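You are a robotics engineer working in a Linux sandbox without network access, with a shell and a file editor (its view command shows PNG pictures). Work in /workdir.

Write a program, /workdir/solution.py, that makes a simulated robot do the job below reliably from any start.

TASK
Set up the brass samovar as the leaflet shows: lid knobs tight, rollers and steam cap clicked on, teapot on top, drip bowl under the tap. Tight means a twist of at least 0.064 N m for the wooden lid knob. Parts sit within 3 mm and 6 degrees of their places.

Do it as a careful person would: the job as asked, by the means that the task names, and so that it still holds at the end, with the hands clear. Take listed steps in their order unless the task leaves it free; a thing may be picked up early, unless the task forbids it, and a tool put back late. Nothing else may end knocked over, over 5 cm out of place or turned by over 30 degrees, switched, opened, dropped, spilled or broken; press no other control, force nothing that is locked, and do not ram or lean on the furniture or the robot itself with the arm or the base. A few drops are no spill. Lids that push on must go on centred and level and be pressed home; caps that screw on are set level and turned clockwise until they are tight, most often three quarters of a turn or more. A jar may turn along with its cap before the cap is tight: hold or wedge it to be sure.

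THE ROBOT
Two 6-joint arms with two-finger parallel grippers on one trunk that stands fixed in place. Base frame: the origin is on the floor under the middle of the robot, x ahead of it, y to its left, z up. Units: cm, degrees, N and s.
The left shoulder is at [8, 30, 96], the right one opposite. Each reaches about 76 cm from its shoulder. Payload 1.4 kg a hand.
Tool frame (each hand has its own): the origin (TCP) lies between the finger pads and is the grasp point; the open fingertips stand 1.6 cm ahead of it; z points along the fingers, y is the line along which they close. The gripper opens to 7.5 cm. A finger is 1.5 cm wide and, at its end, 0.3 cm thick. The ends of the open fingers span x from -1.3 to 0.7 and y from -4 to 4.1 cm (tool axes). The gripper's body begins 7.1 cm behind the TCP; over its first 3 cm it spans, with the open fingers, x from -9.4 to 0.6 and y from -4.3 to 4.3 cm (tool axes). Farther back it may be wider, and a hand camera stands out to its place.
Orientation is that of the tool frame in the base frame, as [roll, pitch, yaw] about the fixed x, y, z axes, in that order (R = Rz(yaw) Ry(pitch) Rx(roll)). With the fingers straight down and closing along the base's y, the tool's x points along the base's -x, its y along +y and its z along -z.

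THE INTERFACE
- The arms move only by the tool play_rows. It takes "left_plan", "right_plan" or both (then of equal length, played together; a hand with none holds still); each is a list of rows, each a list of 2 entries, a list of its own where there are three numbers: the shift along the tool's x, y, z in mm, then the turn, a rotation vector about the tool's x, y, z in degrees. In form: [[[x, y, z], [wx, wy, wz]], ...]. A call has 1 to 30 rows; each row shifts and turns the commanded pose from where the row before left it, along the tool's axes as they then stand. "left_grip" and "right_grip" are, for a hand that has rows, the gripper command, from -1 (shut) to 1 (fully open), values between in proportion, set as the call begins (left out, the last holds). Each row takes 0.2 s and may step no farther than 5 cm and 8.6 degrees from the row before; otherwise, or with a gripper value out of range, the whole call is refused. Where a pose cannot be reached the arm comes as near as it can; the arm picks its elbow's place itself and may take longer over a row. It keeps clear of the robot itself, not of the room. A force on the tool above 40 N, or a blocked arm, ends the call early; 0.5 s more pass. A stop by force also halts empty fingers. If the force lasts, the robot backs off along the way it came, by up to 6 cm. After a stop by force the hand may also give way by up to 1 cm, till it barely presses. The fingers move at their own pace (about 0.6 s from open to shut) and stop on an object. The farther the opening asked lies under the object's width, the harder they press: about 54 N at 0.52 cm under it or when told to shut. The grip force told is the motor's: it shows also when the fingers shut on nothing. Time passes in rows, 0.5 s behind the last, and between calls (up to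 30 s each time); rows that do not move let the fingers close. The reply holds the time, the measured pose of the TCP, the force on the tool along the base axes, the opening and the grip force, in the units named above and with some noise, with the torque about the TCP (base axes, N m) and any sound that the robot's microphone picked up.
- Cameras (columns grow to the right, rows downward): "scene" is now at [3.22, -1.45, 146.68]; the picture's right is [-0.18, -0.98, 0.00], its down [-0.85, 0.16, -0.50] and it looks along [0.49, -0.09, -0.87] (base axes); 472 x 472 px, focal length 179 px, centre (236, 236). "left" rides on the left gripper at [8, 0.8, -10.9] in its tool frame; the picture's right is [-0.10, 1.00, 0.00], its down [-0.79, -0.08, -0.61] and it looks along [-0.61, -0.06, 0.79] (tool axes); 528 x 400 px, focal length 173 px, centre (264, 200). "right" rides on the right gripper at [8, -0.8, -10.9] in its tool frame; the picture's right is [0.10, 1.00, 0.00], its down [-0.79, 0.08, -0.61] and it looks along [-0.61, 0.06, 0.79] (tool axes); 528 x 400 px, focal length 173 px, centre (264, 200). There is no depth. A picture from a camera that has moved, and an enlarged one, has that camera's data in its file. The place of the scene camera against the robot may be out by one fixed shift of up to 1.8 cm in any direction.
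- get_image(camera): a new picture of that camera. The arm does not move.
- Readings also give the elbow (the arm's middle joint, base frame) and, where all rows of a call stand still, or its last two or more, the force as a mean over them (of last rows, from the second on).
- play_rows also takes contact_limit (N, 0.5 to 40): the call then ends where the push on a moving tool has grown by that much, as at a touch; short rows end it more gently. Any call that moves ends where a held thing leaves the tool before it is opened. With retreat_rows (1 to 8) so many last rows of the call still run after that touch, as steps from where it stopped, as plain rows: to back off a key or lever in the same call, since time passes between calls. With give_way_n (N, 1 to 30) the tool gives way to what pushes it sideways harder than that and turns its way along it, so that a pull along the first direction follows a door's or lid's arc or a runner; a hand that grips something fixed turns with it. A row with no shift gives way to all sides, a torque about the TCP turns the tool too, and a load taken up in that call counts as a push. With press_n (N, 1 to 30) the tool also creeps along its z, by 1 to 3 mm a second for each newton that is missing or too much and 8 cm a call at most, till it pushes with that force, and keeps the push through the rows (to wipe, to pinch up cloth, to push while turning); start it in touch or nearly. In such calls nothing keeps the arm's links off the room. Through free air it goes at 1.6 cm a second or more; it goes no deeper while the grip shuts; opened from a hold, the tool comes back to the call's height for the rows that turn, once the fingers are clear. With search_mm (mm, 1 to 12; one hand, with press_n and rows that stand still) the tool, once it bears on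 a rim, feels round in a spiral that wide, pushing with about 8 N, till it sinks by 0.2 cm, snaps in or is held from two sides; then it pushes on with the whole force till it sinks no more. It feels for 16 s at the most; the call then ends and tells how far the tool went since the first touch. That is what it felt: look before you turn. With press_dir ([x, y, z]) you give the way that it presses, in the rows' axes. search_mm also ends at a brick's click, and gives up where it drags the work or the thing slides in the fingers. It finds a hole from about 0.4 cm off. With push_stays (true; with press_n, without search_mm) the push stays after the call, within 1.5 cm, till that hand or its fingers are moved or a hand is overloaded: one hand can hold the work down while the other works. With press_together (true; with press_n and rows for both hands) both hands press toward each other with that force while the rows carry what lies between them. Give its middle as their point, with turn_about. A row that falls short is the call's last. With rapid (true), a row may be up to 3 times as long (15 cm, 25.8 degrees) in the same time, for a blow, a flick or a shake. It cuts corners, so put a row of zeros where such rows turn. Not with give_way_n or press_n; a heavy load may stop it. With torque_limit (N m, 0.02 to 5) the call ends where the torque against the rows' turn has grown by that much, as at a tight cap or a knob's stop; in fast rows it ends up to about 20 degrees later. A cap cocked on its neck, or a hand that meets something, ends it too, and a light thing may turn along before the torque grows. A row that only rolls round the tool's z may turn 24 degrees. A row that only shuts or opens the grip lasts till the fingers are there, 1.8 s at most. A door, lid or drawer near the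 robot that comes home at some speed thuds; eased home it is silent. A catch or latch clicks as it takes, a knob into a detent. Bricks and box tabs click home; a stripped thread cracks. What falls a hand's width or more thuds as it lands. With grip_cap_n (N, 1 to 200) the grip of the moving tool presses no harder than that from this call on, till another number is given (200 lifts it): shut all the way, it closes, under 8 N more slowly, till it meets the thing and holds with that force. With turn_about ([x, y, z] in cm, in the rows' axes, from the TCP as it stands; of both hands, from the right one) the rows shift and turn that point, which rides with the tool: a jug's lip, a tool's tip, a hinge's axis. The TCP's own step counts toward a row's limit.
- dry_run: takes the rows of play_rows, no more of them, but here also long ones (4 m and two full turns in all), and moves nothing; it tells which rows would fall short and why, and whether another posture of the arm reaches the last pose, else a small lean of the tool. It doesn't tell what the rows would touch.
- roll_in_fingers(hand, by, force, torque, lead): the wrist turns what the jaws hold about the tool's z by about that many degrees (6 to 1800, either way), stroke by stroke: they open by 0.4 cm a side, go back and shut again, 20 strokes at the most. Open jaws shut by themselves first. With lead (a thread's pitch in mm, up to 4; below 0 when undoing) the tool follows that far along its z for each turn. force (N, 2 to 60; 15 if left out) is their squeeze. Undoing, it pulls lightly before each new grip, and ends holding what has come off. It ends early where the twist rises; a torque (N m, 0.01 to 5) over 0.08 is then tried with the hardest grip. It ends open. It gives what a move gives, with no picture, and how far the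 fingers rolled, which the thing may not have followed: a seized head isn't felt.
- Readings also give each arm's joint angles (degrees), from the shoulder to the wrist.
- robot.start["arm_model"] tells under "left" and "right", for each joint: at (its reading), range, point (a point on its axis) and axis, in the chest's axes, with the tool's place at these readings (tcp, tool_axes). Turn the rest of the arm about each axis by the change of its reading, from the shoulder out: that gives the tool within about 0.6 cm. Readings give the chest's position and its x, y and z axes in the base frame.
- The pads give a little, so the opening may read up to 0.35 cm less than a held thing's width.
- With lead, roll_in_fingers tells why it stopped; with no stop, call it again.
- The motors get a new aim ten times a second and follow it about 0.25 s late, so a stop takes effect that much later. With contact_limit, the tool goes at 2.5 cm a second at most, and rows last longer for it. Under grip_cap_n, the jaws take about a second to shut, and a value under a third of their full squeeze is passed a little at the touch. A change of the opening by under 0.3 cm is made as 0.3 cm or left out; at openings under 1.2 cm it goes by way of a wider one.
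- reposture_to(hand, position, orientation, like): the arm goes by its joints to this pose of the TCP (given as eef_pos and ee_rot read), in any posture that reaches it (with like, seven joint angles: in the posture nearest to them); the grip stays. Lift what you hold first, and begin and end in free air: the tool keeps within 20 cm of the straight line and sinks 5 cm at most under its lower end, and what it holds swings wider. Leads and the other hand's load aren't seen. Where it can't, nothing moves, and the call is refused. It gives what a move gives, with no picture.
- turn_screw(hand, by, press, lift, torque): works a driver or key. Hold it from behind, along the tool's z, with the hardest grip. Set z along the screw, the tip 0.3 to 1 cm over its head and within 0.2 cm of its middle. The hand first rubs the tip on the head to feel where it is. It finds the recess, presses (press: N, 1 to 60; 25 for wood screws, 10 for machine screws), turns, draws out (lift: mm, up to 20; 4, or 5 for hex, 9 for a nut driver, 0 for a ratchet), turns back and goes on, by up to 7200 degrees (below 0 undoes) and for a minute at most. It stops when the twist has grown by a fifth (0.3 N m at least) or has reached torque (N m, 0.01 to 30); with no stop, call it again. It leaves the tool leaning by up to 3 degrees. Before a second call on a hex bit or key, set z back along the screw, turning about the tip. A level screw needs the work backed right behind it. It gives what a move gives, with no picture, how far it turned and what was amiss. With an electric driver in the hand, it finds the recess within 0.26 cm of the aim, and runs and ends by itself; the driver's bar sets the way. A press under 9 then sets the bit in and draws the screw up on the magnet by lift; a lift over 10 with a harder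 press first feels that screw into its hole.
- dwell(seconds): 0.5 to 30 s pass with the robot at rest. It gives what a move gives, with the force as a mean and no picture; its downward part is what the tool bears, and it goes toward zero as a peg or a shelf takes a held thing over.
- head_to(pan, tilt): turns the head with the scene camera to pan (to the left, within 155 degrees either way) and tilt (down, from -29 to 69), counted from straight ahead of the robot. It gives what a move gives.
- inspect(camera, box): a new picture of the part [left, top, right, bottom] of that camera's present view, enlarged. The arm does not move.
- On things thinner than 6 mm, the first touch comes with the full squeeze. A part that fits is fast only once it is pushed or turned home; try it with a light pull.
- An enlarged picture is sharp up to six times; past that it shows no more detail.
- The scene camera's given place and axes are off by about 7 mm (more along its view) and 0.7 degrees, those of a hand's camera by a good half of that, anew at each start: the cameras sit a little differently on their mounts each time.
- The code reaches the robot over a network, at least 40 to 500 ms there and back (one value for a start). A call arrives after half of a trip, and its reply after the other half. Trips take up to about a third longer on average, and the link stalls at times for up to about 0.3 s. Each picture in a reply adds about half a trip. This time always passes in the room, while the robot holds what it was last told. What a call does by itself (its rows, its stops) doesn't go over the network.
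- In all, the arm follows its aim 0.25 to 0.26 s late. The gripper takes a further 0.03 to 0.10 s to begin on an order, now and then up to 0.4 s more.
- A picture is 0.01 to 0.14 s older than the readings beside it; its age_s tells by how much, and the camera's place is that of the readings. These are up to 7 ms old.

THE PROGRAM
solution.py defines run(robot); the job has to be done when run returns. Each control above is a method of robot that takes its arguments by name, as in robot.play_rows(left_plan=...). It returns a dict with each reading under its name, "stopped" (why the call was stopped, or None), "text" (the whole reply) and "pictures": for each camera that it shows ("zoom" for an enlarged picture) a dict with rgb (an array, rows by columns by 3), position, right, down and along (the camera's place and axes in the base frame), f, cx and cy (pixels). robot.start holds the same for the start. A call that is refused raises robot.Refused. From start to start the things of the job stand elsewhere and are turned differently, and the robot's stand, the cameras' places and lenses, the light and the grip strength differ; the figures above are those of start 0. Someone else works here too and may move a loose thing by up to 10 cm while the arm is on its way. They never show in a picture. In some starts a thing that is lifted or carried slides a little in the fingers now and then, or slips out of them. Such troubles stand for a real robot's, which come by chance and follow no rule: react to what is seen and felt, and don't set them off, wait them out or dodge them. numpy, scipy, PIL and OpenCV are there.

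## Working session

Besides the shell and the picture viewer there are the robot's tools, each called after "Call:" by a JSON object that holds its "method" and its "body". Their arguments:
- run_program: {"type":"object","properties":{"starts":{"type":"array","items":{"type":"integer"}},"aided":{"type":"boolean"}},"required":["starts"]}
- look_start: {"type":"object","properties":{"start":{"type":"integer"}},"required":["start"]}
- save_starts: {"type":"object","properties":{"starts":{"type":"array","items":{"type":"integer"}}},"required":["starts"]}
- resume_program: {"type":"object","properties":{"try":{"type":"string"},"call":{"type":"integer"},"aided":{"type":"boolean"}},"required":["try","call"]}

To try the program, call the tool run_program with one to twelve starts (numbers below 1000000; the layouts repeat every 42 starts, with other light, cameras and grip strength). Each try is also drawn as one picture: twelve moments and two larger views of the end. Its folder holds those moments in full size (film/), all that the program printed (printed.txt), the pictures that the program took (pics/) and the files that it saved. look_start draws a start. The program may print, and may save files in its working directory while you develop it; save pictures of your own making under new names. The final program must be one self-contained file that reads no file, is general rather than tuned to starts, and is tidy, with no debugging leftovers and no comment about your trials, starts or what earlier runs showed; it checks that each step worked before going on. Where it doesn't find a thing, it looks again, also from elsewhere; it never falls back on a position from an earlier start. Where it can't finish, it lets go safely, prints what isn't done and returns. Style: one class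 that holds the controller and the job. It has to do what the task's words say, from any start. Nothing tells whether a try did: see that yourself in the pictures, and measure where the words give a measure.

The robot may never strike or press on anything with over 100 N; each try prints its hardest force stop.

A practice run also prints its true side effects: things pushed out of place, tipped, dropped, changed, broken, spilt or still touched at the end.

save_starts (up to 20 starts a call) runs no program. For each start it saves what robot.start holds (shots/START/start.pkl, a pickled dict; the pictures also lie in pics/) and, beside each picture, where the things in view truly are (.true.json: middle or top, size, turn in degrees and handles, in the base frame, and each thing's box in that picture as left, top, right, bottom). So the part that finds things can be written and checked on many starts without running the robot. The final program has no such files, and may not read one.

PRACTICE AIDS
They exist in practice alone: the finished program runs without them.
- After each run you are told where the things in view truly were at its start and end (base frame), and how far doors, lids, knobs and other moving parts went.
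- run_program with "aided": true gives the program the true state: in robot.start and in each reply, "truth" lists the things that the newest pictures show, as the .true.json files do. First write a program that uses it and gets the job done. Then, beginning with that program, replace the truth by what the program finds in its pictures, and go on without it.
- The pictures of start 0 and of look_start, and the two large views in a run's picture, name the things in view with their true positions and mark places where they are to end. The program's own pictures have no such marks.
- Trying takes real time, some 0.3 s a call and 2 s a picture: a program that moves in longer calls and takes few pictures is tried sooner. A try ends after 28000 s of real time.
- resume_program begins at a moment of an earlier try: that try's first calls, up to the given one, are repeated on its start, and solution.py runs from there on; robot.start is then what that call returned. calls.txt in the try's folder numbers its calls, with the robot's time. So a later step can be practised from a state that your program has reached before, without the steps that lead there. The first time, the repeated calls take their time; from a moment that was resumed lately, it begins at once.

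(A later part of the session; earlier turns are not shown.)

```bash
cd /workdir && cat src/a_geom.py src/b_shape.py src/c_parts.py
```

```text
"""Sets up a brass samovar as its leaflet shows, with two arms and three cameras.

Every part has a shape model whose edges are fitted to the pictures. That gives the true pose of
the parts and of the hands, which the arms' own readings miss by millimetres and degrees.
Units are cm, degrees and N; poses are 4x4 matrices in the base frame unless told otherwise.
"""
import itertools
from functools import cached_property

import cv2
import numpy as np
from scipy.spatial import ConvexHull, cKDTree
from scipy.spatial.transform import Rotation

X, Y, Z = np.eye(3)
inv, norm = np.linalg.inv, np.linalg.norm
RANDOM = np.random.default_rng(1)


# ---------------------------------------------------------------- geometry

def unit(v):
    v = np.asarray(v, float)
    return v / (norm(v, axis=-1, keepdims=True) + 1e-12)


def turn(vector):
    """Rotation matrix of a rotation vector in degrees."""
    return cv2.Rodrigues(np.radians(np.asarray(vector, float)))[0]


def rotvec(R):
    return np.degrees(Rotation.from_matrix(R[:3, :3]).as_rotvec())


def pose(position=(0, 0, 0), R=None):
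    T = np.eye(4)
    T[:3, 3] = position
    if R is not None:
        T[:3, :3] = R
    return T


def upright(position, yaw=0):
    return pose(position, turn(Z * yaw))


def shifted(T, shift):
    return pose(shift) @ T


def turned(T, vector, pivot):
    R = turn(vector)
    return pose(pivot + R @ (T[:3, 3] - pivot), R @ T[:3, :3])


def apply(T, points):
    return np.asarray(points, float) @ T[:3, :3].T + T[:3, 3]


def heading(v):
    return np.degrees(np.arctan2(v[1], v[0]))


def wrap(angle, period=360):
    return (angle + period / 2) % period - period / 2


def angle_between(a, b):
    return np.degrees(np.arctan2(norm(np.cross(a, b)), np.dot(a, b)))


def swing(a, b):
    """The smallest rotation vector that takes direction a to b."""
    return unit(np.cross(a, b)) * angle_between(a, b)


def across(axis):
    """Two unit vectors square to the axis and to each other."""
    a = unit(np.cross(axis, X if abs(axis[0]) < 0.8 else Y))
    return a, np.cross(axis, a)


def twist(T):
    return np.r_[T[:3, 3], rotvec(T)]


def untwist(v):
    """The pose, or poses, of a shift and a rotation vector."""
    v = np.asarray(v, float)
    T = np.tile(np.eye(4), v.shape[:-1] + (1, 1))
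    T[..., :3, 3] = v[..., :3]
    T[..., :3, :3] = Rotation.from_rotvec(np.radians(v[..., 3:])).as_matrix()
    return T


def adjoint(T):
    """Takes a small twist in the axes of T to the parent's axes."""
    R, A = T[:3, :3], np.zeros((6, 6))
    A[:3, :3] = A[3:, 3:] = R
    A[:3, 3:] = np.radians(np.cross(T[:3, 3], R.T).T)
    return A


def spins(angles):
    return untwist(np.outer(angles, np.r_[0, 0, 0, Z]))


def box_distance(points, low, high):
    beyond = np.maximum(np.subtract(low, points), np.subtract(points, high))
    return norm(np.maximum(beyond, 0), axis=-1) + np.minimum(beyond.max(-1), 0)


def first(items):
    return items[0]


def camera_pose(picture):
    U, _, V = np.linalg.svd(np.c_[picture['right'], picture['down'], picture['along']])
    return pose(picture['position'], U @ V)

# ---------------------------------------------------------------- shapes

class Shape:
    """A solid made of turned pieces and convex blocks; it tells where its edges show."""

    def __init__(self, spacing):
        self.spacing = spacing
        self.cones, self.blocks = np.zeros((0, 9)), []
        self.creases, self.sides = np.zeros((0, 14)), np.zeros((0, 16))
        self.cloud = np.zeros((0, 3))

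    def _count(self, length):
        return int(np.ceil(length / self.spacing))

    def lathe(self, profile, at=(0, 0, 0), axis=Z, rims=True):
        """A turned piece. The profile of (radius, height) runs up the outside, then inward."""
        profile, at, axis = np.array(profile, float), np.array(at, float), unit(axis)
        steps = np.diff(profile, axis=0)
        normals = unit(steps[:, ::-1] * [1, -1])
        e1, e2 = across(axis)
        for (r, h), step, n in zip(profile, steps, normals):
            rise = step[1] if abs(step[1]) > 1e-3 else 1e-3
            self.cones = np.vstack([self.cones, np.r_[at + h * axis, axis, rise, r, step[0] / rise]])
            if n[0] > 0.05:
                count = self._count(norm(step))
                rows = [np.r_[at + (h + k * step[1]) * axis, axis, r + k * step[0], n, step, side, 0, 0, 0, 0]
                        for k in (np.arange(count) + 0.5) / count for side in (-1, 1)]
                self.sides = np.vstack([self.sides, rows])
        for (r, h), n1, n2 in zip(profile[1:], normals, normals[1:]):
            if not rims or n1[0] * n2[1] - n1[1] * n2[0] <= 0:
                continue
            angles = np.linspace(0, 2 * np.pi, max(12, self._count(2 * np.pi * r)), endpoint=False)
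            out = np.outer(np.cos(angles), e1) + np.outer(np.sin(angles), e2)
            rows = np.c_[at + h * axis + r * out, np.cross(axis, out), n1[0] * out + n1[1] * axis,
                         n2[0] * out + n2[1] * axis, np.full(len(out), n1 @ n2 < 0.72), np.zeros(len(out))]
            self.creases = np.vstack([self.creases, rows])
        for a, b in zip(profile, profile[1:]):
            for r, h in np.linspace(a, b, self._count(norm(b - a)) + 1):
                angles = np.linspace(0, 2 * np.pi, 1 + self._count(2 * np.pi * r), endpoint=False)[:, None]
                self.cloud = np.vstack([self.cloud, at + h * axis + r * (np.cos(angles) * e1 + np.sin(angles) * e2)])
        return self

    def tube(self, points, radii):
        points = np.array(points, float)
        radii = np.broadcast_to(radii, len(points))
        for a, b, ra, rb in zip(points, points[1:], radii, radii[1:]):
            self.lathe([(ra, 0), (rb, norm(b - a))], a, b - a, rims=False)
        return self

    def block(self, points, edges=True):
        """The convex hull of the points."""
        points = np.array(points, float)
        hull = ConvexHull(points)
        self.blocks.append(np.unique(hull.equations.round(5), axis=0))
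        for a, b, c in points[hull.simplices]:
            n = self._count(min(max(norm(b - a), norm(c - a)), 40 * self.spacing))
            u, v = np.triu_indices(n + 1)
            self.cloud = np.vstack([self.cloud, a + np.outer(u, b - a) / n + np.outer(n - v, c - a) / n])
        pairs = [(i, j) for i, near in enumerate(hull.neighbors) for j in near if j > i]
        for i, j in pairs if edges else []:
            n1, n2 = hull.equations[[i, j], :3]
            a, b = points[np.intersect1d(hull.simplices[i], hull.simplices[j])]
            count = self._count(norm(b - a))
            if n1 @ n2 < 0.999:
                rows = [np.r_[a + k * (b - a), unit(b - a), n1, n2, n1 @ n2 < 0.72, 0]
                        for k in (np.arange(count) + 0.5) / count]
                self.creases = np.vstack([self.creases, rows])
        return self

    def box(self, xs, ys, zs, edges=True):
        return self.block(list(itertools.product(xs, ys, zs)), edges)

    @cached_property
    def middle(self):
        return (self.cloud.min(0) + self.cloud.max(0)) / 2

    @cached_property
    def reach(self):
        return norm(self.cloud - self.middle, axis=1).max() + 0.05

    @cached_property
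    def surface(self):
        """Points spread evenly over the solid."""
        return self.cloud[np.unique(np.floor(self.cloud / (0.7 * self.spacing)), axis=0, return_index=True)[1]]

    def edges(self, eye):
        """Points, tangents and outward normals of the edges that face the eye, and which are outlines."""
        c, s = self.creases, self.sides
        facing = [((eye - c[:, :3]) * c[:, k:k + 3]).sum(1) > 0 for k in (6, 9)]
        outline = facing[0] != facing[1]
        shown = outline | (facing[0] & (c[:, 12] > 0))
        axis, to_eye = s[:, 3:6], eye - s[:, :3]
        height = (to_eye * axis).sum(1)
        level = to_eye - height[:, None] * axis
        cos = (s[:, 7] * s[:, 6] - s[:, 8] * height) / (s[:, 7] * norm(level, axis=1) + 1e-9)
        sin = np.sqrt(np.clip(1 - cos ** 2, 0, 1)) * s[:, 11]
        out = cos[:, None] * unit(level) + sin[:, None] * np.cross(axis, unit(level))
        keep = np.r_[shown, np.abs(cos) < 0.98]
        self.last = keep
        self.every = np.vstack([c[:, :3], s[:, :3] + s[:, 6:7] * out])
        return (self.every[keep],
                np.vstack([c[:, 3:6], unit(s[:, 9:10] * out + s[:, 10:11] * axis)])[keep],
                np.vstack([unit(c[:, 6:9] + c[:, 9:12]), s[:, 7:8] * out + s[:, 8:9] * axis])[keep],
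                np.r_[outline, np.ones(len(s), bool)][keep])

    def hides(self, eye, points):
        """Which of the points the solid hides from the eye."""
        hidden = np.zeros(len(points), bool)
        middle, reach = self.middle, self.reach
        rays = points - eye
        along = np.clip(rays @ (middle - eye) / (rays ** 2).sum(1), 0, 1)
        near = norm(eye + along[:, None] * rays - middle, axis=1) < reach
        rays, hit = rays[near], np.zeros(near.sum(), bool)
        if not len(rays):
            return hidden
        with np.errstate(divide='ignore', invalid='ignore'):
            if len(self.cones):
                offset, axis = eye - self.cones[:, :3], self.cones[:, 3:6]
                rise, radius, slope = self.cones[:, 6:].T
                h0, dh = (offset * axis).sum(1), rays @ axis.T
                r0, dr = radius + slope * h0, slope * dh
                a = (rays ** 2).sum(1)[:, None] - dh ** 2 - dr ** 2
                b = rays @ offset.T - h0 * dh - r0 * dr
                root = np.sqrt(b * b - a * ((offset ** 2).sum(1) - h0 ** 2 - r0 ** 2))
                for t in ((-b - root) / a, (-b + root) / a):
                    k = (h0 + t * dh) / rise
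                    hit |= ((t > 0) & (t < 1) & (k >= 0) & (k <= 1)).any(1)
            for planes in self.blocks:
                rate = rays @ planes[:, :3].T + 1e-12
                t = -(planes[:, :3] @ eye + planes[:, 3]) / rate
                hit |= np.where(rate < 0, t, 0).max(1).clip(0) < np.where(rate > 0, t, 1).min(1).clip(None, 1)
        hidden[near] = hit
        return hidden



# ---------------------------------------------------------------- the things of the job
# A part's origin is the middle of its foot. The samovar's tap and the lid's vent point along -x.

def samovar_shape():
    shape = Shape(0.3).box((-5.42, 5.42), (-5.42, 5.42), (1.3, 1.9))
    shape.lathe([(4.4, 1.9), (4.4, 2.58), (2.78, 3.24), (2.78, 5.28), (2.95, 5.84), (5.22, 6.66), (6.55, 8.49),
                 (6.76, 12.04), (6.58, 15.35), (6.12, 16.86), (6.53, 17.13), (6.53, 17.23), (5.92, 17.23), (5.92, 9),
                 (2.18, 9), (2.18, 20.5), (1.88, 20.64), (1.81, 20.64), (1.81, 9)])
    for sx, sy in itertools.product((-1, 1), repeat=2):
        xs = (2.61 * sx, 3.05 * sx)
        shape.box(xs, (5.6 * sy, 10.08 * sy), (14.11, 14.67))
        shape.box(xs, (9.73 * sy, 10.08 * sy), (14.67, 15.37)).box(xs, (8.73 * sy, 9.08 * sy), (14.67, 15.37))
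    shape.lathe([(0, 6.86), (0.72, 6.86), (1.08, 7.3), (1.08, 9.64), (0.65, 9.64), (0.65, 7.4)], (-9.82, 0, 0))
    shape.tube([(-6, 0, 8.22), (-9.2, 0, 8.22)], 0.62)
    return shape.tube([(-10.8, 0, 8.22), (-12.02, 0, 8.22), (-12.4, 0, 7.57), (-12.87, 0, 6.06)], 0.47)


def lid_shape():
    shape = Shape(0.25).lathe([(5.4, 0), (5.64, 0), (5.64, 0.5), (6.6, 0.5), (6.6, 0.8), (4.5, 1.1), (2.7, 1.3),
                               (2.7, 2.21), (2.59, 2.44), (2.27, 2.44), (2.27, 0.6), (5.4, 0.6)])
    shape.spacing = 0.13
    for y in (-4.61, 4.61):
        shape.lathe([(0.23, 1.1), (0.23, 1.96), (0.16, 2.06), (0, 2.06)], (0, y, 0))
    return shape.lathe([(0.4, 1.1), (0.4, 1.75), (0.32, 1.87), (0, 1.87)], (-4.63, 0, 0))


def key_shape():
    shape = Shape(0.15).lathe([(0, 0), (0.34, 0), (0.47, 0.27), (0.47, 2.1), (0.84, 2.1), (0.84, 2.29), (0.36, 2.53),
                               (0.25, 3.4), (0, 3.4)])
    a = np.arange(13) * np.pi / 6
    for y, z in ((-0.92, 4.07), (0.92, 4.07), (0, 5.2)):
        shape.tube(np.c_[0 * a, y + 0.7 * np.cos(a), z + 0.7 * np.sin(a)], 0.21)
    return shape


def teapot_shape():
    shape = Shape(0.25).lathe([(0, 0), (2.65, 0), (2.65, 0.62), (3.9, 1.8), (4.33, 2.98), (3.7, 5.07), (2.3, 5.98),
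                               (2.52, 6.58), (2.56, 6.8), (2.2, 6.8), (2.1, 6.1), (3.8, 3), (0, 0.5)])
    handle = (3.25, 5.09), (5.3, 5.61), (6.32, 5.48), (7.08, 4.02), (6.26, 3.13), (4.22, 2.16)
    shape.tube([(0, -y, z) for y, z in handle], 0.4)
    return shape.tube([(0, 3.86, 2.41), (0, 5.43, 3.5), (0, 6.07, 5.32), (0, 7.32, 6.66)], 0.56)


def cutting_board_shape():
    shape = Shape(0.5).box((-9.95, 9.95), (-13.95, 13.95), (0.05, 0.92)).box((-8, -3), (9.85, 12.65), (1, 1.4))
    shape.spacing = 0.25
    return shape.lathe([(1.3, 1.4), (1.3, 2.6), (0.6, 2.6), (0.6, 1.4)], (-5.5, 11.25, 0))


# A finger's cross-sections in the tool frame: z, from x, to x, from y, to y.
FINGER_SECTIONS = np.array([(-5, -7.78, 0.58, 0.29, 2.28), (-3.2, -4.84, 0.56, 0.21, 1.54), (-1.3, -2.91, 0.54, 0, 0.75),
                            (1.15, -1.02, 0.55, 0, 0.28), (1.6, -0.5, 0.47, 0, 0.26)])


def finger_spheres():
    spheres = []
    for z in (1.46, 1.1, 0.6, 0, -0.7, -1.5, -2.5, -3.7, -5.1):
        x0, x1, y0, y1 = (np.interp(z, FINGER_SECTIONS[:, 0], column) for column in FINGER_SECTIONS.T[1:])
        r = (y1 - y0) / 2
        spheres += [(x, y0 + r, z, r) for x in np.linspace(x0 + r, x1 - r, 5)]
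    return np.array(spheres)


def finger_shape(side):
    shape = Shape(0.2)
    for pair in zip(FINGER_SECTIONS, FINGER_SECTIONS[1:]):
        shape.block([(x, side * y, s[0]) for s in pair for x in s[1:3] for y in s[3:]])
    c = shape.creases
    shape.creases = c[((abs(c[:, 5]) > 0.1) | (c[:, 2] > 1.59)) & (c[:, 12] > 0)]
    return shape


SAMOVAR, CUTTING_BOARD = samovar_shape(), cutting_board_shape()
BOARD_HALF = np.array([10, 14])
GREEN_BOARD = Shape(0.5).box((-9.92, 9.92), (-13.92, 13.92), (0.05, 0.92))
TABLE_SIZE, TABLE_HEIGHT = np.array([80.0, 121.6]), 74.0
TABLE = Shape(1.5).box((0, TABLE_SIZE[0]), (-TABLE_SIZE[1] / 2, TABLE_SIZE[1] / 2), (-3, -0.12))
LEAFLET = Shape(1).block([(x, y, z) for x, z in ((0, 0), (15.3, 26.5), (19.3, 0)) for y in (-21, 21)])
FINGERS = finger_shape(-1), finger_shape(1)
PALM = Shape(3).box((-10, 1), (-6.2, 6.2), (-9.3, -5), False).box((-7.4, -1.4), (-3, 3), (-21, -9), False)
FOREARM = Shape(5).block([(x, y, z + k) for x, z in ((-3, 0), (27, 6)) for y in (-4, 4) for k in (-4, 4)], False)
WRIST = Shape(5).box((0, 11), (-3.5, 3.5), (-3.5, 10), False)


class Grip:
    """A way to pinch a part: where, along which line, how wide it is there and how far up the fingers."""

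    def __init__(self, middle, closing, width, depth=1.1, spare=1.5, cost=0.0):
        self.middle, self.closing, self.width = np.array(middle, float), closing, width
        self.depth, self.opening, self.cost = depth, min(width + spare, 7.5), cost

    def tool(self, pitch, side):
        """The tool's pose in the part's frame, leaning by the pitch from the part's axis."""
        y = side * self.closing
        R = turn(-pitch * y) @ np.c_[np.cross(y, -Z), y, -Z]
        return pose(self.middle, R) @ pose((0.03, 0, -self.depth))


class Kind:
    """A kind of part.

    rests are the tilts at which it can lie. period is the turn about its axis that leaves it the
    same (0: any). A hold is a grip with a pose of the tool; twins are moves that leave the part the same.
    """

    def __init__(self, name, colour, shape, grips, rests=(0,), period=0, reversible=False, weight=0.0):
        self.name, self.colour, self.shape, self.weight = name, colour, shape, weight
        self.lead = shape.middle if reversible else np.zeros(3)
        self.rests, self.period, self.reversible = rests, period, reversible
        self.twins = spins(np.arange(0, 360, period or 15))
        if reversible:
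            self.twins = np.vstack([self.twins, turned(np.eye(4), 180 * X, shape.middle) @ self.twins])
        pitches = np.arange(-180, 180, 7.5) if len(rests) > 1 else np.arange(-30, 91, 5) + rests[0]
        holds = [(grip, spin @ grip.tool(pitch, side)) for grip in grips for pitch in pitches
                 for spin in spins(np.arange(0, 360, 15) if period == 360 else [0])
                 for side in ((1, -1) if grip.middle[:2].any() else (1,))]
        self.grips, self.tools = [grip for grip, _ in holds], np.array([tool for _, tool in holds])

    def resting(self, tilt, yaw):
        """Its pose at rest, with its middle over the origin."""
        R = turn(Z * yaw) @ turn(Y * tilt)
        return pose((R @ -self.shape.middle) * [1, 1, 0] - Z * (self.shape.cloud @ R[2]).min(), R)

    def yaws(self, tilt, step):
        """The turns that make it look different at this tilt."""
        return np.arange(0, (self.period or 1) if tilt % 180 == 0 else 180 if self.reversible else 360, step)


def lathe(spacing, *profile):
    return Shape(spacing).lathe(profile)


ROLLER = Kind('handle roller', 'wood', lathe(
    0.15, (0, 0), (0.22, 0), (0.22, 0.6), (0.68, 0.6), (0.85, 1.7), (0.85, 4.6), (0.68, 5.7), (0.22, 5.7),
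    (0.22, 6.3), (0, 6.3)), [Grip((0, 0, 3.15), Y, 1.7, 1.15)], rests=(90,), reversible=True)
KEY = Kind('tap key', 'brass', key_shape(), [Grip((0, 0, 4.6), X, 0.42, 0.6, 2), Grip((0, 0, 4.07), Y, 3.66, 0.4, cost=0.7),
                                              Grip((0, 0, 4.07), Y, 3.66, 1.25, cost=2)], rests=(0, 99), period=180)
LID = Kind('ring lid', 'brass', lid_shape(), [Grip((0, 0, 2.15), Y, 5.4)], period=360)
KNOB = Kind('lid knob', 'wood', lathe(
    0.1, (0.25, 0), (0.77, 0), (0.77, 0.29), (0.56, 0.5), (0.98, 0.85), (1.1, 1.83), (0.85, 2.27), (0, 2.42)),
    [Grip((0, 0, 1.5), Y, 2.15, spare=1)], rests=(0, 87, 180))
STEAM_CAP = Kind('steam cap', 'brass', lathe(0.1, (0.4, 0), (0.75, 0), (0.75, 1), (0.52, 1.39), (0, 1.5)),
                 [Grip((0, 0, 0.9), Y, 1.5)], rests=(0, 90))
FLUE_CAP = Kind('flue cap', 'brass', lathe(
    0.13, (0, 0), (1.65, 0), (1.65, 0.6), (2.26, 0.6), (2.26, 0.85), (1.25, 1.15), (0.4, 1.4), (0.4, 1.62), (0.77, 1.65),
    (0.77, 2.22), (0.55, 2.44), (0, 2.5)), [Grip((0, 0, 2.15), Y, 1.55)])
CROWN = Kind('crown', 'brass', lathe(
    0.25, (2.75, 0), (2.96, 0), (2.96, 4.46), (3.68, 5.21), (3.68, 6), (3.33, 6), (3.33, 5.34), (2.75, 5.34), (2.75, 0)),
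    [Grip((3.5, 0, 6.15), X, 0.37, spare=1.3)])
TEAPOT = Kind('teapot', 'china', teapot_shape(), [Grip((0, 0, 6.7), Y, 5.1)], period=360)
TEAPOT_LID = Kind('teapot lid', 'china', lathe(
    0.13, (0, 0), (2, 0), (2, 0.6), (2.62, 0.6), (2.62, 0.78), (1.31, 1.32), (0.41, 1.46), (0.41, 1.85), (0.71, 1.9),
    (0.71, 2.53), (0.5, 2.72), (0, 2.8)), [Grip((0, 0, 2.3), Y, 1.42)])
BOWL = Kind('drip bowl', 'brass', lathe(
    0.2, (0, 0), (1.7, 0), (1.7, 0.25), (2.67, 1.45), (2.9, 3), (2.71, 3), (2.47, 1.5), (1.5, 0.35), (0, 0.35)),
    [Grip((0, 0, 2.6), Y, 5.8), Grip((2.78, 0, 2.8), X, 0.2, cost=0.5)])
KINDS = (LID, TEAPOT, CROWN, BOWL, TEAPOT_LID, FLUE_CAP, ROLLER, ROLLER, KEY, KNOB, KNOB, STEAM_CAP)
```

```bash
cd /workdir && cat src/d_fit.py src/e_arm.py src/f_head.py
```

```text
# ---------------------------------------------------------------- fitting shapes to pictures

class Frame:
    """A pose that a fit may adjust: of a thing, a hand or a camera, carried by its parent."""

    def __init__(self, T, shape=None, parent=None):
        self.T, self.shape, self.parent = T.copy(), shape, parent

    @property
    def world(self):
        return self.T if self.parent is None else self.parent.world @ self.T

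    @property
    def middle(self):
        return apply(self.world, self.shape.middle)

    def move(self, M):
        """Makes a move that is given in the base frame."""
        self.T = self.T @ inv(self.world) @ M @ self.world

    def carried_by(self, frame):
        return frame is self or (self.parent is not None and self.parent.carried_by(frame))


class Part(Frame):
    """A part of the job: loose, held (a hand is its parent) or set in its place."""

    def __init__(self, kind, T):
        super().__init__(T, kind.shape)
        self.kind, self.set, self.held, self.examined = kind, False, False, False


def hidden_by(things, eye, points):
    hidden = np.zeros(len(points), bool)
    for thing in things if len(points) else []:
        local = inv(thing.world)
        hidden |= thing.shape.hides(apply(local, eye), apply(local, points))
    return hidden


class Picture:
    """One picture, the frame of its camera, and the things whose edges or bulk show in it."""

    def __init__(self, data, camera, things=(), screens=()):
        self.rgb, self.f = data['rgb'], data['f']
        self.centre = np.array([data['cx'], data['cy']]) - 0.5
        self.size = np.array(self.rgb.shape[1::-1])
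        self.camera, self.things, self.screens = camera, list(things), list(screens)
        self.cast = data.get('cast', np.zeros(2))
        self.smooth, self.maps = cv2.GaussianBlur(self.rgb.astype(np.float32), (0, 0), 0.9), {}
        gx, gy = (cv2.Sobel(self.smooth, cv2.CV_32F, *d, scale=1 / 8) for d in ((1, 0), (0, 1)))
        self.tensor = np.dstack([(gx * gx).sum(2), (gx * gy).sum(2), (gy * gy).sum(2)])
        self.grain = 3 + 2 * np.sqrt(np.median((self.tensor[..., 0] + self.tensor[..., 2])[::4, ::4]))

    def cut(self, middle, radius, things, scale=1):
        """The part of the picture about a place, with other things in it."""
        pixel, depth = self.project(middle)
        low, high = (np.clip(pixel + k * radius * self.f / depth, [0, 0] + 8 * (k > 0) * np.ones(2), self.size - 8 * (k < 0))
                     .astype(int) for k in (-1, 1))
        high -= (high - low) % scale
        rgb = cv2.resize(self.rgb[low[1]:high[1], low[0]:high[0]], tuple((high - low) // scale), interpolation=cv2.INTER_AREA)
        cx, cy = (self.centre + 0.5 - low) / scale
        return Picture(dict(rgb=rgb, f=self.f / scale, cx=cx, cy=cy, cast=self.cast), self.camera, things,
                       self.things + self.screens)

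    def project(self, points):
        local = apply(inv(self.camera.world), points)
        return local[..., :2] / np.maximum(local[..., 2:], 1e-3) * self.f + self.centre, local[..., 2]

    def ray(self, pixel):
        return self.camera.world[:3, :3] @ unit(np.r_[(np.asarray(pixel) - self.centre) / self.f, 1])

    def holds(self, pixels, border=2):
        return ((pixels > border) & (pixels < self.size - 1 - border)).all(-1)

    def sample(self, image, points):
        """The image's values where the points show, for those in the picture."""
        pixels = self.project(points)[0]
        u, v = np.round(np.clip(pixels, 0, self.size - 1)).astype(int).T
        return (image[v, u].T * self.holds(pixels)).T

    @cached_property
    def chroma(self):
        return -np.diff(np.log(self.smooth + 8)).astype(np.float32)

    def coloured(self, colour):
        red, yellow = np.moveaxis(self.chroma - self.cast, -1, 0)
        if colour == 'brass':
            return (yellow > 0.3 + 1.1 * np.maximum(red, 0)) & (red > -0.15)
        if colour == 'wood':
            return (red > 0.2) & (yellow < 0.95 * red)
        return (red > -0.07) & (red < 0.2) & (yellow < 0.3)

    def hidden(self, points, but=None):
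        things = [thing for thing in dict.fromkeys(self.things + self.screens) if thing is not but]
        return hidden_by(things, self.camera.world[:3, 3], points)

    def edges(self, thing):
        """The thing's visible edge points: place, pixel, outward pixel normal, depth, outline or not."""
        T, eye = thing.world, self.camera.world[:3, 3]
        points, tangents, normals, outline = thing.shape.edges(apply(inv(T), eye))
        points, tangents, normals = apply(T, points), tangents @ T[:3, :3].T, normals @ T[:3, :3].T
        pixels, depth = self.project(points)
        along = self.project(points + 0.01 * tangents)[0] - pixels
        keep = self.holds(pixels) & (depth > 2) & (norm(along, axis=1) * depth > 0.002 * self.f)
        index = np.flatnonzero(keep)
        index = index[~self.hidden(points[index] + 0.03 * normals[index])]
        # One point for every few pixels is enough.
        index = index[np.unique((pixels[index] // 3) @ [1, 1000], return_index=True)[1]]
        self.last = np.flatnonzero(thing.shape.last)[index]
        side = unit(along[index, ::-1] * [1, -1])
        outward = self.project(points[index] + 0.01 * normals[index])[0] - pixels[index]
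        side *= np.where((side * outward).sum(1) < 0, -1, 1)[:, None]
        return points[index], pixels[index], side, depth[index], outline[index]

    def _strength(self, tensor, normals):
        xx, xy, yy = np.moveaxis(tensor, -1, 0)
        nx, ny = normals[..., 0], normals[..., 1]
        square = np.maximum(xx * nx * nx + 2 * xy * nx * ny + yy * ny * ny, 0)
        return np.maximum(np.sqrt(square) - 1.5 * np.sqrt(np.maximum(xx + yy - square, 0)), 0)

    def peaks(self, pixels, normals, span):
        """Edge peaks along each normal: their offsets in pixels and their weights from 0 to 1."""
        steps = np.arange(-span - 1, span + 2)
        grid = (pixels[:, None] + steps[:, None] * normals[:, None]).astype(np.float32)
        g = self._strength(cv2.remap(self.tensor, grid, None, cv2.INTER_LINEAR), normals[:, None])
        left, mid, right = g[:, :-2], g[:, 1:-1], g[:, 2:]
        offsets = steps[1:-1] + np.clip(0.5 * (right - left) / (2 * mid - left - right + 1e-6), -0.5, 0.5)
        return offsets, np.where((mid >= left) & (mid > right), mid ** 2 / (mid ** 2 + self.grain ** 2), 0)

    def edge_maps(self, slack):
        """Edge weight in each of 12 directions, spread by the slack in pixels."""
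        slack = int(round(slack))
        if slack not in self.maps:
            maps = []
            for angle in np.arange(12) * np.pi / 12:
                g = self._strength(self.tensor, np.array([np.cos(angle), np.sin(angle)], np.float32))
                g = g * g / (g * g + (1.5 * self.grain) ** 2)
                if slack:
                    g = cv2.dilate(g, cv2.getStructuringElement(cv2.MORPH_ELLIPSE, (2 * slack + 1,) * 2))
                    g = cv2.GaussianBlur(g, (0, 0), 0.6 * slack)
                maps.append(g - 0.6 * cv2.blur(g, (8 * slack + 15,) * 2))
            self.maps[slack] = np.array(maps, np.float32)
        return self.maps[slack]

    def support(self, thing, within=1.5):
        """How well the picture bears out the thing's edges, from 0 to 1, and how many were tried."""
        _, pixels, normals, depth, outline = self.edges(thing)
        if not len(pixels):
            return 0.0, 0
        within = np.maximum(within, 0.03 * self.f / depth)[:, None]
        offsets, weights = self.peaks(pixels, normals, int(within.max()) + 2)
        best = (weights * np.exp(-0.5 * (offsets / within) ** 2)).max(1)
        return float(np.average(best, weights=np.where(outline, 1, 0.4))), len(pixels)

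    def tint(self, part):
        """The share of the part's visible surface that has its colour."""
        points = apply(part.world, part.shape.surface[::len(part.shape.surface) // 200 + 1])
        points = points[self.holds(self.project(points)[0]) & ~self.hidden(points, but=part)]
        return float(self.sample(self.coloured(part.kind.colour), points).mean()) if len(points) else 0.0

    def score(self, part):
        """How sure it is, by edges and colour, that the part is there."""
        support, count = self.support(part)
        return support * min(1.0, 0.3 + self.tint(part)) * (count > 15)


def doubt_about(frame, shifts, turns):
    """A covariance in a thing's own axes, from deviations along and about the base's axes at its middle."""
    A = inv(adjoint(frame.world)) @ adjoint(pose(frame.middle))
    return A @ np.diag(np.maximum(np.r_[shifts, turns], 0.01) ** 2) @ A.T


def information(sigmas):
    sigmas = np.asarray(sigmas, float)
    return inv(sigmas) if sigmas.ndim == 2 else np.diag(1 / np.maximum(sigmas, 1e-3) ** 2)


def fit(pictures, free, slacks=(0.3, 0.12, 0.05), priors=None):
    """Adjusts the free frames till the things' edges lie on those in the pictures.

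    free maps each frame to its doubt: six standard deviations along and about its own axes, or a
    covariance. Each slack, in cm, is how far from the model a round looks for edges.
    Returns the covariance of each free frame.
    """
    frames = list(free)
    priors = {f: (priors or {}).get(f, f.T).copy() for f in frames}
    prior = np.zeros((6 * len(frames),) * 2)
    for i, frame in enumerate(frames):
        prior[6 * i:6 * i + 6, 6 * i:6 * i + 6] = information(free[frame])
    normal = prior
    for slack in slacks:
        terms, adjoints = [], [adjoint(f.world) for f in frames]
        for picture in pictures:
            for thing in picture.things:
                signs = [thing.carried_by(f) - picture.camera.carried_by(f) for f in frames]
                points, pixels, normals, depth, outline = picture.edges(thing) if any(signs) else [[]] * 5
                if len(points) < 4:
                    continue
                slope = np.c_[normals, -(normals * (pixels - picture.centre)).sum(1) / picture.f]
                slope = (slope * (picture.f / depth)[:, None]) @ picture.camera.world[:3, :3].T
                rows = np.c_[slope, np.radians(np.cross(points, slope))]
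                width = np.clip(slack * picture.f / depth, 0.9, 20)
                noise = np.hypot(0.5, 0.02 * picture.f / depth) * np.sqrt(np.maximum(len(points) / 40, 1))
                terms.append((np.hstack([s * rows @ A for s, A in zip(signs, adjoints)]), width,
                              np.where(outline, 1, 0.5) / noise ** 2,
                              *picture.peaks(pixels, normals, int(2.5 * width.max()) + 1)))
        drift = np.concatenate([twist(inv(priors[f]) @ f.T) for f in frames])
        step = np.zeros(len(prior))
        for narrowing in (1, 1, 1, 0.8, 0.65, 0.5, 0.5):
            normal, pull = prior.copy(), -prior @ drift
            for J, width, trust, offsets, weights in terms:
                width = np.maximum(width * narrowing, 0.8)
                likely = weights * np.exp(-0.5 * ((offsets - (J @ step)[:, None]) / width[:, None]) ** 2)
                total = likely.sum(1)
                target = (likely ** 2 * offsets).sum(1) / ((likely ** 2).sum(1) + 1e-30)
                w = trust * total / (total + 0.25)
                normal += J.T @ (J * w[:, None])
                pull += J.T @ (w * target)
            step = np.linalg.solve(normal, pull)
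        for i, frame in enumerate(frames):
            frame.T = frame.T @ untwist(step[6 * i:6 * i + 6])
    covariance = inv(normal)
    return {f: covariance[6 * i:6 * i + 6, 6 * i:6 * i + 6] for i, f in enumerate(frames)}


def sweep(pictures, frame, moves, slack):
    """Scores each of many small moves (4x4, base frame) of a frame by the edges in the pictures."""
    scores, total = np.zeros(len(moves)), 1e-9
    for picture in pictures:
        for thing in picture.things:
            sign = thing.carried_by(frame) - picture.camera.carried_by(frame)
            points, _, normals, depth, outline = picture.edges(thing) if sign else [[]] * 5
            if len(points) < 4:
                continue
            pick = np.unique(np.linspace(0, len(points) - 1, 150).astype(int))
            weights = np.where(outline[pick], 1, 0.5) * (len(points) / len(pick)) ** 0.5
            maps = picture.edge_maps(np.clip(slack * picture.f / np.median(depth), 0, 10))
            bins = np.round(np.arctan2(normals[pick, 1], normals[pick, 0]) * 12 / np.pi).astype(int) % 12
            M = (inv(picture.camera.world) @ (moves if sign > 0 else inv(moves))).astype(np.float32)
            local = M[:, :3, :3] @ points[pick].T.astype(np.float32) + M[:, :3, 3:]
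            scale = picture.f / np.maximum(local[:, 2], 0.5)
            u, v = ((local[:, k] * scale + picture.centre[k] + 0.5).astype(int) for k in (0, 1))
            inside = (u >= 0) & (v >= 0) & (u < picture.size[0]) & (v < picture.size[1])
            scores += (maps[bins, v * inside, u * inside] * inside) @ weights
            total += weights.sum()
    return scores / total


def grid_moves(T, extents, steps):
    """Moves (base frame) that shift and turn a pose through a grid in its own axes."""
    axes = [np.arange(-int(e / s + 1e-6), int(e / s + 1e-6) + 1) * s for e, s in zip(extents, steps)]
    return T @ untwist(np.stack(np.meshgrid(*axes, indexing='ij'), -1).reshape(-1, 6)) @ inv(T)


def snap(pictures, frame, moves, slack):
    """Makes the best of the moves."""
    scores = sweep(pictures, frame, moves, slack)
    frame.move(moves[scores.argmax()])
    return scores.max()


def search(pictures, frame, doubt, slacks, count=3000):
    """Finds where a frame's edges fit best within its doubt, by ever finer random tries."""
    root, start = np.linalg.cholesky(inv(information(doubt))), frame.world
    best = np.zeros((1, 6))
    for k, slack in enumerate(slacks):
        tries = best[RANDOM.integers(len(best), size=count)] + RANDOM.normal(size=(count, 6)) * 1.2 * 0.4 ** k
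        tries[:len(best)] = best
        scores = sweep(pictures, frame, start @ untwist(tries @ root.T) @ inv(frame.world), slack)
        best = tries[np.argsort(0.002 * (tries ** 2).sum(1) - scores)[:count // 100]]
        frame.move(start @ untwist(root @ best[0]) @ inv(frame.world))


# ---------------------------------------------------------------- an arm

def joint(offset, axis, degrees):
    """Poses at an offset, turned about x, y or z (0, 1, 2) by each of the angles."""
    T = np.tile(pose(offset), np.shape(degrees) + (1, 1))
    i, j = (axis + 1) % 3, (axis + 2) % 3
    T[..., i, i] = T[..., j, j] = np.cos(np.radians(degrees))
    T[..., j, i] = np.sin(np.radians(degrees))
    T[..., i, j] = -T[..., j, i]
    return T


class Arm:
    """One arm's kinematics, and what has been learnt of how its true joints differ from their readings.

    Joint angles are true ones unless they are called readings. The errors are a Kalman filter's state:
    joint offsets, joint flex under load, a twist of the base, and one of the tool that fades with travel.
    """
    LOW, HIGH = np.array([-148, -88, 16, -88, 2, -118]), np.array([173, 118, 175, 88, 178, 118])
    PARKED = np.array([-66, -8, 92, 78, 90, 0.])
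    FLANGE = pose((16.63, 0, -4.4), turn(Y * 90))
    WEIGHTS = ((1, (0, 0, 13), 12), (2, (12, 0, 5), 9), (3, (4, 0, 2), 4.5), (4, (3, 0, 0), 4), (5, (8, 0, 0), 6))
    FRICTION = np.array([0.25, 0.17, 0.08, 0.52, 0.44, 0.38])
    SLIP = np.array([0.16, 0.35, 0.45, 0.35, 0.3, 0.7])
    STIFFNESS = np.radians([80, 80, 80, 10, 10, 10])
    FLEX, FLEX_DOUBT = np.array([0, 0, 0, 0, 0, 0.]), np.array([0.01, 0.3, 0.3, 1, 1, 1])
    LOCAL_DOUBT = np.array([0.1, 0.1, 0.1, 0.2, 0.2, 0.2])

    # Spheres (x, y, z, radius) that cover the links, the gripper's body and a finger.
    LINK_SPHERES = {1: [(0, 0, 13, 6), (0, 0, 20, 6)], 2: [(6.1 * k, 0, 1.5 * k, 5.5) for k in range(5)],
                    3: [(7.4, 0, 6.3, 5.2), (7.4, 0, 0, 4.5)]}
    PALM_SPHERES = np.array([(x, y, -7.6, 2.3) for x in (-8.2, -5.7, -3.2, -0.7) for y in (-3, 0, 3)]
                            + [(-4.4, 0, z, 3.8) for z in (-11, -14, -17, -20)]
                            + [(-8.5, 0, -10, 2.4), (2, 0, -13.5, 1.8), (5.3, 0, -13, 1.8), (8.7, 0, -11.8, 1.9)])
    FINGER_SPHERES = finger_spheres()

    def __init__(self, name):
        self.name, self.side = name, 1 if name == 'left' else -1
        self.shoulder = np.array([6, 30 * self.side, 96])
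        self.errors = np.r_[np.zeros(6), self.FLEX, np.zeros(12)]
        self.doubt = np.diag(np.r_[[2.0] * 6, self.FLEX_DOUBT, 1.2, 1.2, 0.4, 0.3, 0.3, 1, self.LOCAL_DOUBT] ** 2)
        self.readings = self.command = self.held = None
        self.load, self.push, self.bias = 0.0, 0.0, np.zeros(6)
        self.hand = Frame(np.eye(4), PALM)
        self.camera = Frame(np.eye(4), parent=self.hand)
        self.fingers = [Frame(np.eye(4), shape, self.hand) for shape in FINGERS]
        self.limbs = Frame(np.eye(4), FOREARM), Frame(np.eye(4), WRIST)

    def links(self, q):
        """The frames of the six links and of the tool."""
        q, s = np.moveaxis(np.asarray(q, float), -1, 0), self.side
        steps = (joint(self.shoulder, 2, -s * q[0]), joint((2, 0, 0), 1, q[1]), joint((0, 0, 26.4), 1, q[2] - 90),
                 joint((24.5, 0, 6), 1, q[3]), joint((7.4, 0, 0), 2, s * (q[4] - 90)), joint((0, 0, 0), 0, -s * q[5]),
                 self.FLANGE)
        return list(itertools.accumulate(steps, np.matmul))

    def angles(self, T):
        """The joint angles that put the tool at the poses; NaN where none do."""
        wrist = T @ inv(self.FLANGE)
        x, y, z = np.moveaxis(wrist[..., :3, 3] - self.shoulder, -1, 0)
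        pan = np.arctan2(y, x)
        R = joint((0, 0, 0), 2, -np.degrees(pan)) @ wrist
        pitch, roll = np.arctan2(-R[..., 2, 0], R[..., 0, 0]), np.arctan2(-R[..., 1, 2], R[..., 1, 1])
        u, v = np.hypot(x, y) - 2 - 7.4 * np.cos(pitch), z + 7.4 * np.sin(pitch)
        with np.errstate(invalid='ignore'):
            lean = np.pi / 2 - np.arctan2(v, u) - np.arccos((60.71 + u * u + v * v) / (52.8 * np.hypot(u, v)))
        fore = np.arctan2(6, 24.5) - np.arctan2(v - 26.4 * np.cos(lean), u - 26.4 * np.sin(lean))
        yaw = np.arcsin(np.clip(R[..., 1, 0], -1, 1))
        return np.degrees(np.stack([-self.side * pan, lean, fore - lean + np.pi / 2, pitch - fore,
                                    np.pi / 2 + self.side * yaw, -self.side * roll], -1))

    def jacobian(self, q):
        """The tool's shift and turn (base axes) for a degree of each joint."""
        links, s = self.links(q), self.side
        axes = [sign * link[:3, k] for link, k, sign in zip(links, (2, 1, 1, 1, 2, 0), (-s, 1, 1, 1, s, -s))]
        return np.array([np.r_[np.radians(np.cross(a, links[6][:3, 3] - link[:3, 3])), a]
                         for a, link in zip(axes, links)]).T

    def torques(self, q, force):
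        """The joint torques, in N m, that go with a force at the tool."""
        return np.degrees(force @ self.jacobian(q)[:3]) / 100

    def weight(self, q):
        """The torques that the arm's own weight and its load put on the joints."""
        links, J = self.links(q), self.jacobian(q)
        total = self.torques(q, -Z * self.load)
        for k, middle, newtons in self.WEIGHTS:
            rise = np.degrees(J[2]) + np.cross(J[3:].T, apply(links[k], middle) - links[6][:3, 3])[:, 2]
            total[:k + 1] -= newtons * rise[:k + 1] / 100
        return total

    def friction(self, q):
        """The degrees by which each joint trails its command."""
        return self.FRICTION + 0.09 * abs(self.weight(q))

    def true_angles(self, readings, errors=None):
        errors = self.errors if errors is None else errors
        return readings + errors[:6] + errors[6:12] * self.weight(readings)

    def as_readings(self, q):
        guess = 2 * q - self.true_angles(q)
        return guess + q - self.true_angles(guess)

    def _base(self, errors):
        return pose(self.shoulder) @ untwist(errors[12:18]) @ pose(-self.shoulder)

    def place(self, q, errors=None):
        """Where the tool truly is at these joint angles."""
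        errors = self.errors if errors is None else errors
        return self._base(errors) @ self.links(q)[6] @ untwist(errors[18:])

    def reach(self, T):
        """The joint angles that truly put the tool at the poses."""
        return self.angles(inv(self._base(self.errors)) @ T @ inv(untwist(self.errors[18:])))

    def room(self, q):
        """How many degrees the joints have left to their nearest limit."""
        readings = q - self.errors[:6]
        return np.nan_to_num(np.minimum(readings - self.LOW, self.HIGH - readings).min(-1), nan=-99)

    def spheres(self, q, width):
        """Centres and radii of the spheres that cover the arm; the fingers' come first."""
        finger = self.FINGER_SPHERES + np.c_[0, 1, 0, 0] * np.reshape(width, (-1, 1, 1)) / 2
        palm = self.PALM_SPHERES.copy()
        palm[-1, 1] = 0.8 * self.side
        links, base, tool = self.links(q), self._base(self.errors), self.place(q)
        groups = [(tool, finger), (tool, finger * [1, -1, 1, 1]), (tool, palm[None])]
        groups += [(base @ links[k], np.array([spheres])) for k, spheres in self.LINK_SPHERES.items()]
        return (np.hstack([local[..., :3] @ T[:, :3, :3].swapaxes(1, 2) + T[:, None, :3, 3] for T, local in groups]),
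                np.concatenate([local[0, :, 3] for _, local in groups]))

    def opened_to(self, width):
        self.width = width
        for side, finger in zip((-1, 1), self.fingers):
            finger.T = pose(Y * side * width / 2)

    def moved_to(self, readings):
        if self.readings is not None:
            fade = np.r_[np.ones(18), [np.exp(-max(norm(readings - self.readings) - 0.3, 0) / 40)] * 6]
            self.errors *= fade
            self.doubt = self.doubt * np.outer(fade, fade) + np.diag((1 - fade ** 2) * np.r_[[0] * 18, self.LOCAL_DOUBT] ** 2)
        self.readings, self.q = readings, self.true_angles(readings)
        self.hand.T = self.expected = self.place(self.q)
        for limb, link in zip(self.limbs, self.links(self.q)[2:]):
            limb.T = self._base(self.errors) @ link

    def _sensitivity(self):
        nudged = self.errors + 1e-3 * np.eye(24)
        return np.array([twist(inv(self.expected) @ self.place(self.true_angles(self.readings, e), e))
                         for e in nudged]).T / 1e-3

    def hand_doubt(self):
        H = self._sensitivity()
        return H @ self.doubt @ H.T

    def learn(self, covariance):
        """Takes in a fit that has moved the hand's frame and left it with this covariance."""
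        H, seen = self._sensitivity(), self.hand.T
        before = H @ self.doubt @ H.T
        gain = self.doubt @ H.T @ inv(before)
        for _ in range(2):
            self.errors = self.errors + gain @ twist(inv(self.expected) @ seen)
            self.moved_to(self.readings)
        self.doubt = self.doubt - gain @ (before - covariance) @ gain.T


# ---------------------------------------------------------------- the controller and the job

class Failed(Exception):
    """A step did not work out."""


class Seat:
    """The place of a part on its carrier.

    rims are the heights over that place at which the part enters something. The way is the offsets that
    it passes on coming there.
    """

    def __init__(self, name, kind, carrier, T, rims, fixing=None, way=None):
        self.name, self.kind, self.carrier, self.T, self.rims, self.fixing = name, kind, carrier, T, rims, fixing
        self.way = np.array(way or [(0, 0, rims[0] + 1.5)], float)


LIFT, HOVER = 4.0, 0.6
SEATS = [Seat('left roller', ROLLER, None, pose((-3.15, 9.4, 15), turn(Y * 90)), [1.0], 'click'),
         Seat('right roller', ROLLER, None, pose((-3.15, -9.4, 15), turn(Y * 90)), [1.0], 'click'),
         Seat('tap key', KEY, None, pose((-9.82, 0, 7.6)), [2.1]),
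         Seat('ring lid', LID, None, pose((0, 0, 16.6)), [3.5, 0.65]),
         Seat('left knob', KNOB, LID, pose((0, 4.61, 1.08)), [1.0], 'screw'),
         Seat('right knob', KNOB, LID, pose((0, -4.61, 1.08)), [1.0], 'screw'),
         Seat('steam cap', STEAM_CAP, LID, pose((-4.63, 0, 1.08)), [0.8], 'click'),
         Seat('flue cap', FLUE_CAP, None, pose((0, 0, 20.04)), [0.6]),
         Seat('crown', CROWN, LID, pose((0, 0, 1.28)), [4.5, 1.2]),
         Seat('teapot', TEAPOT, CROWN, pose((0, 0, 5.34)), [0.7]),
         Seat('teapot lid', TEAPOT_LID, TEAPOT, pose((0, 0, 6.2)), [0.6]),
         Seat('drip bowl', BOWL, None, pose((-12.9, 0, 0)), [0.0], way=[(-5, 0, 1.2), (0, 0, 1.2)])]


class SamovarJob:
    """Holds what is known of the robot and the table, and does the job."""

    def __init__(self, robot):
        self.robot = robot
        self.arms = Arm('left'), Arm('right')
        self.head = Frame(np.eye(4), parent=Frame(np.eye(4)))
        self.fixtures, self.boards, self.parts, self.casts, self.heard = [], [], [], {}, ''

    def other(self, arm):
        return self.arms[arm is self.arms[0]]
```

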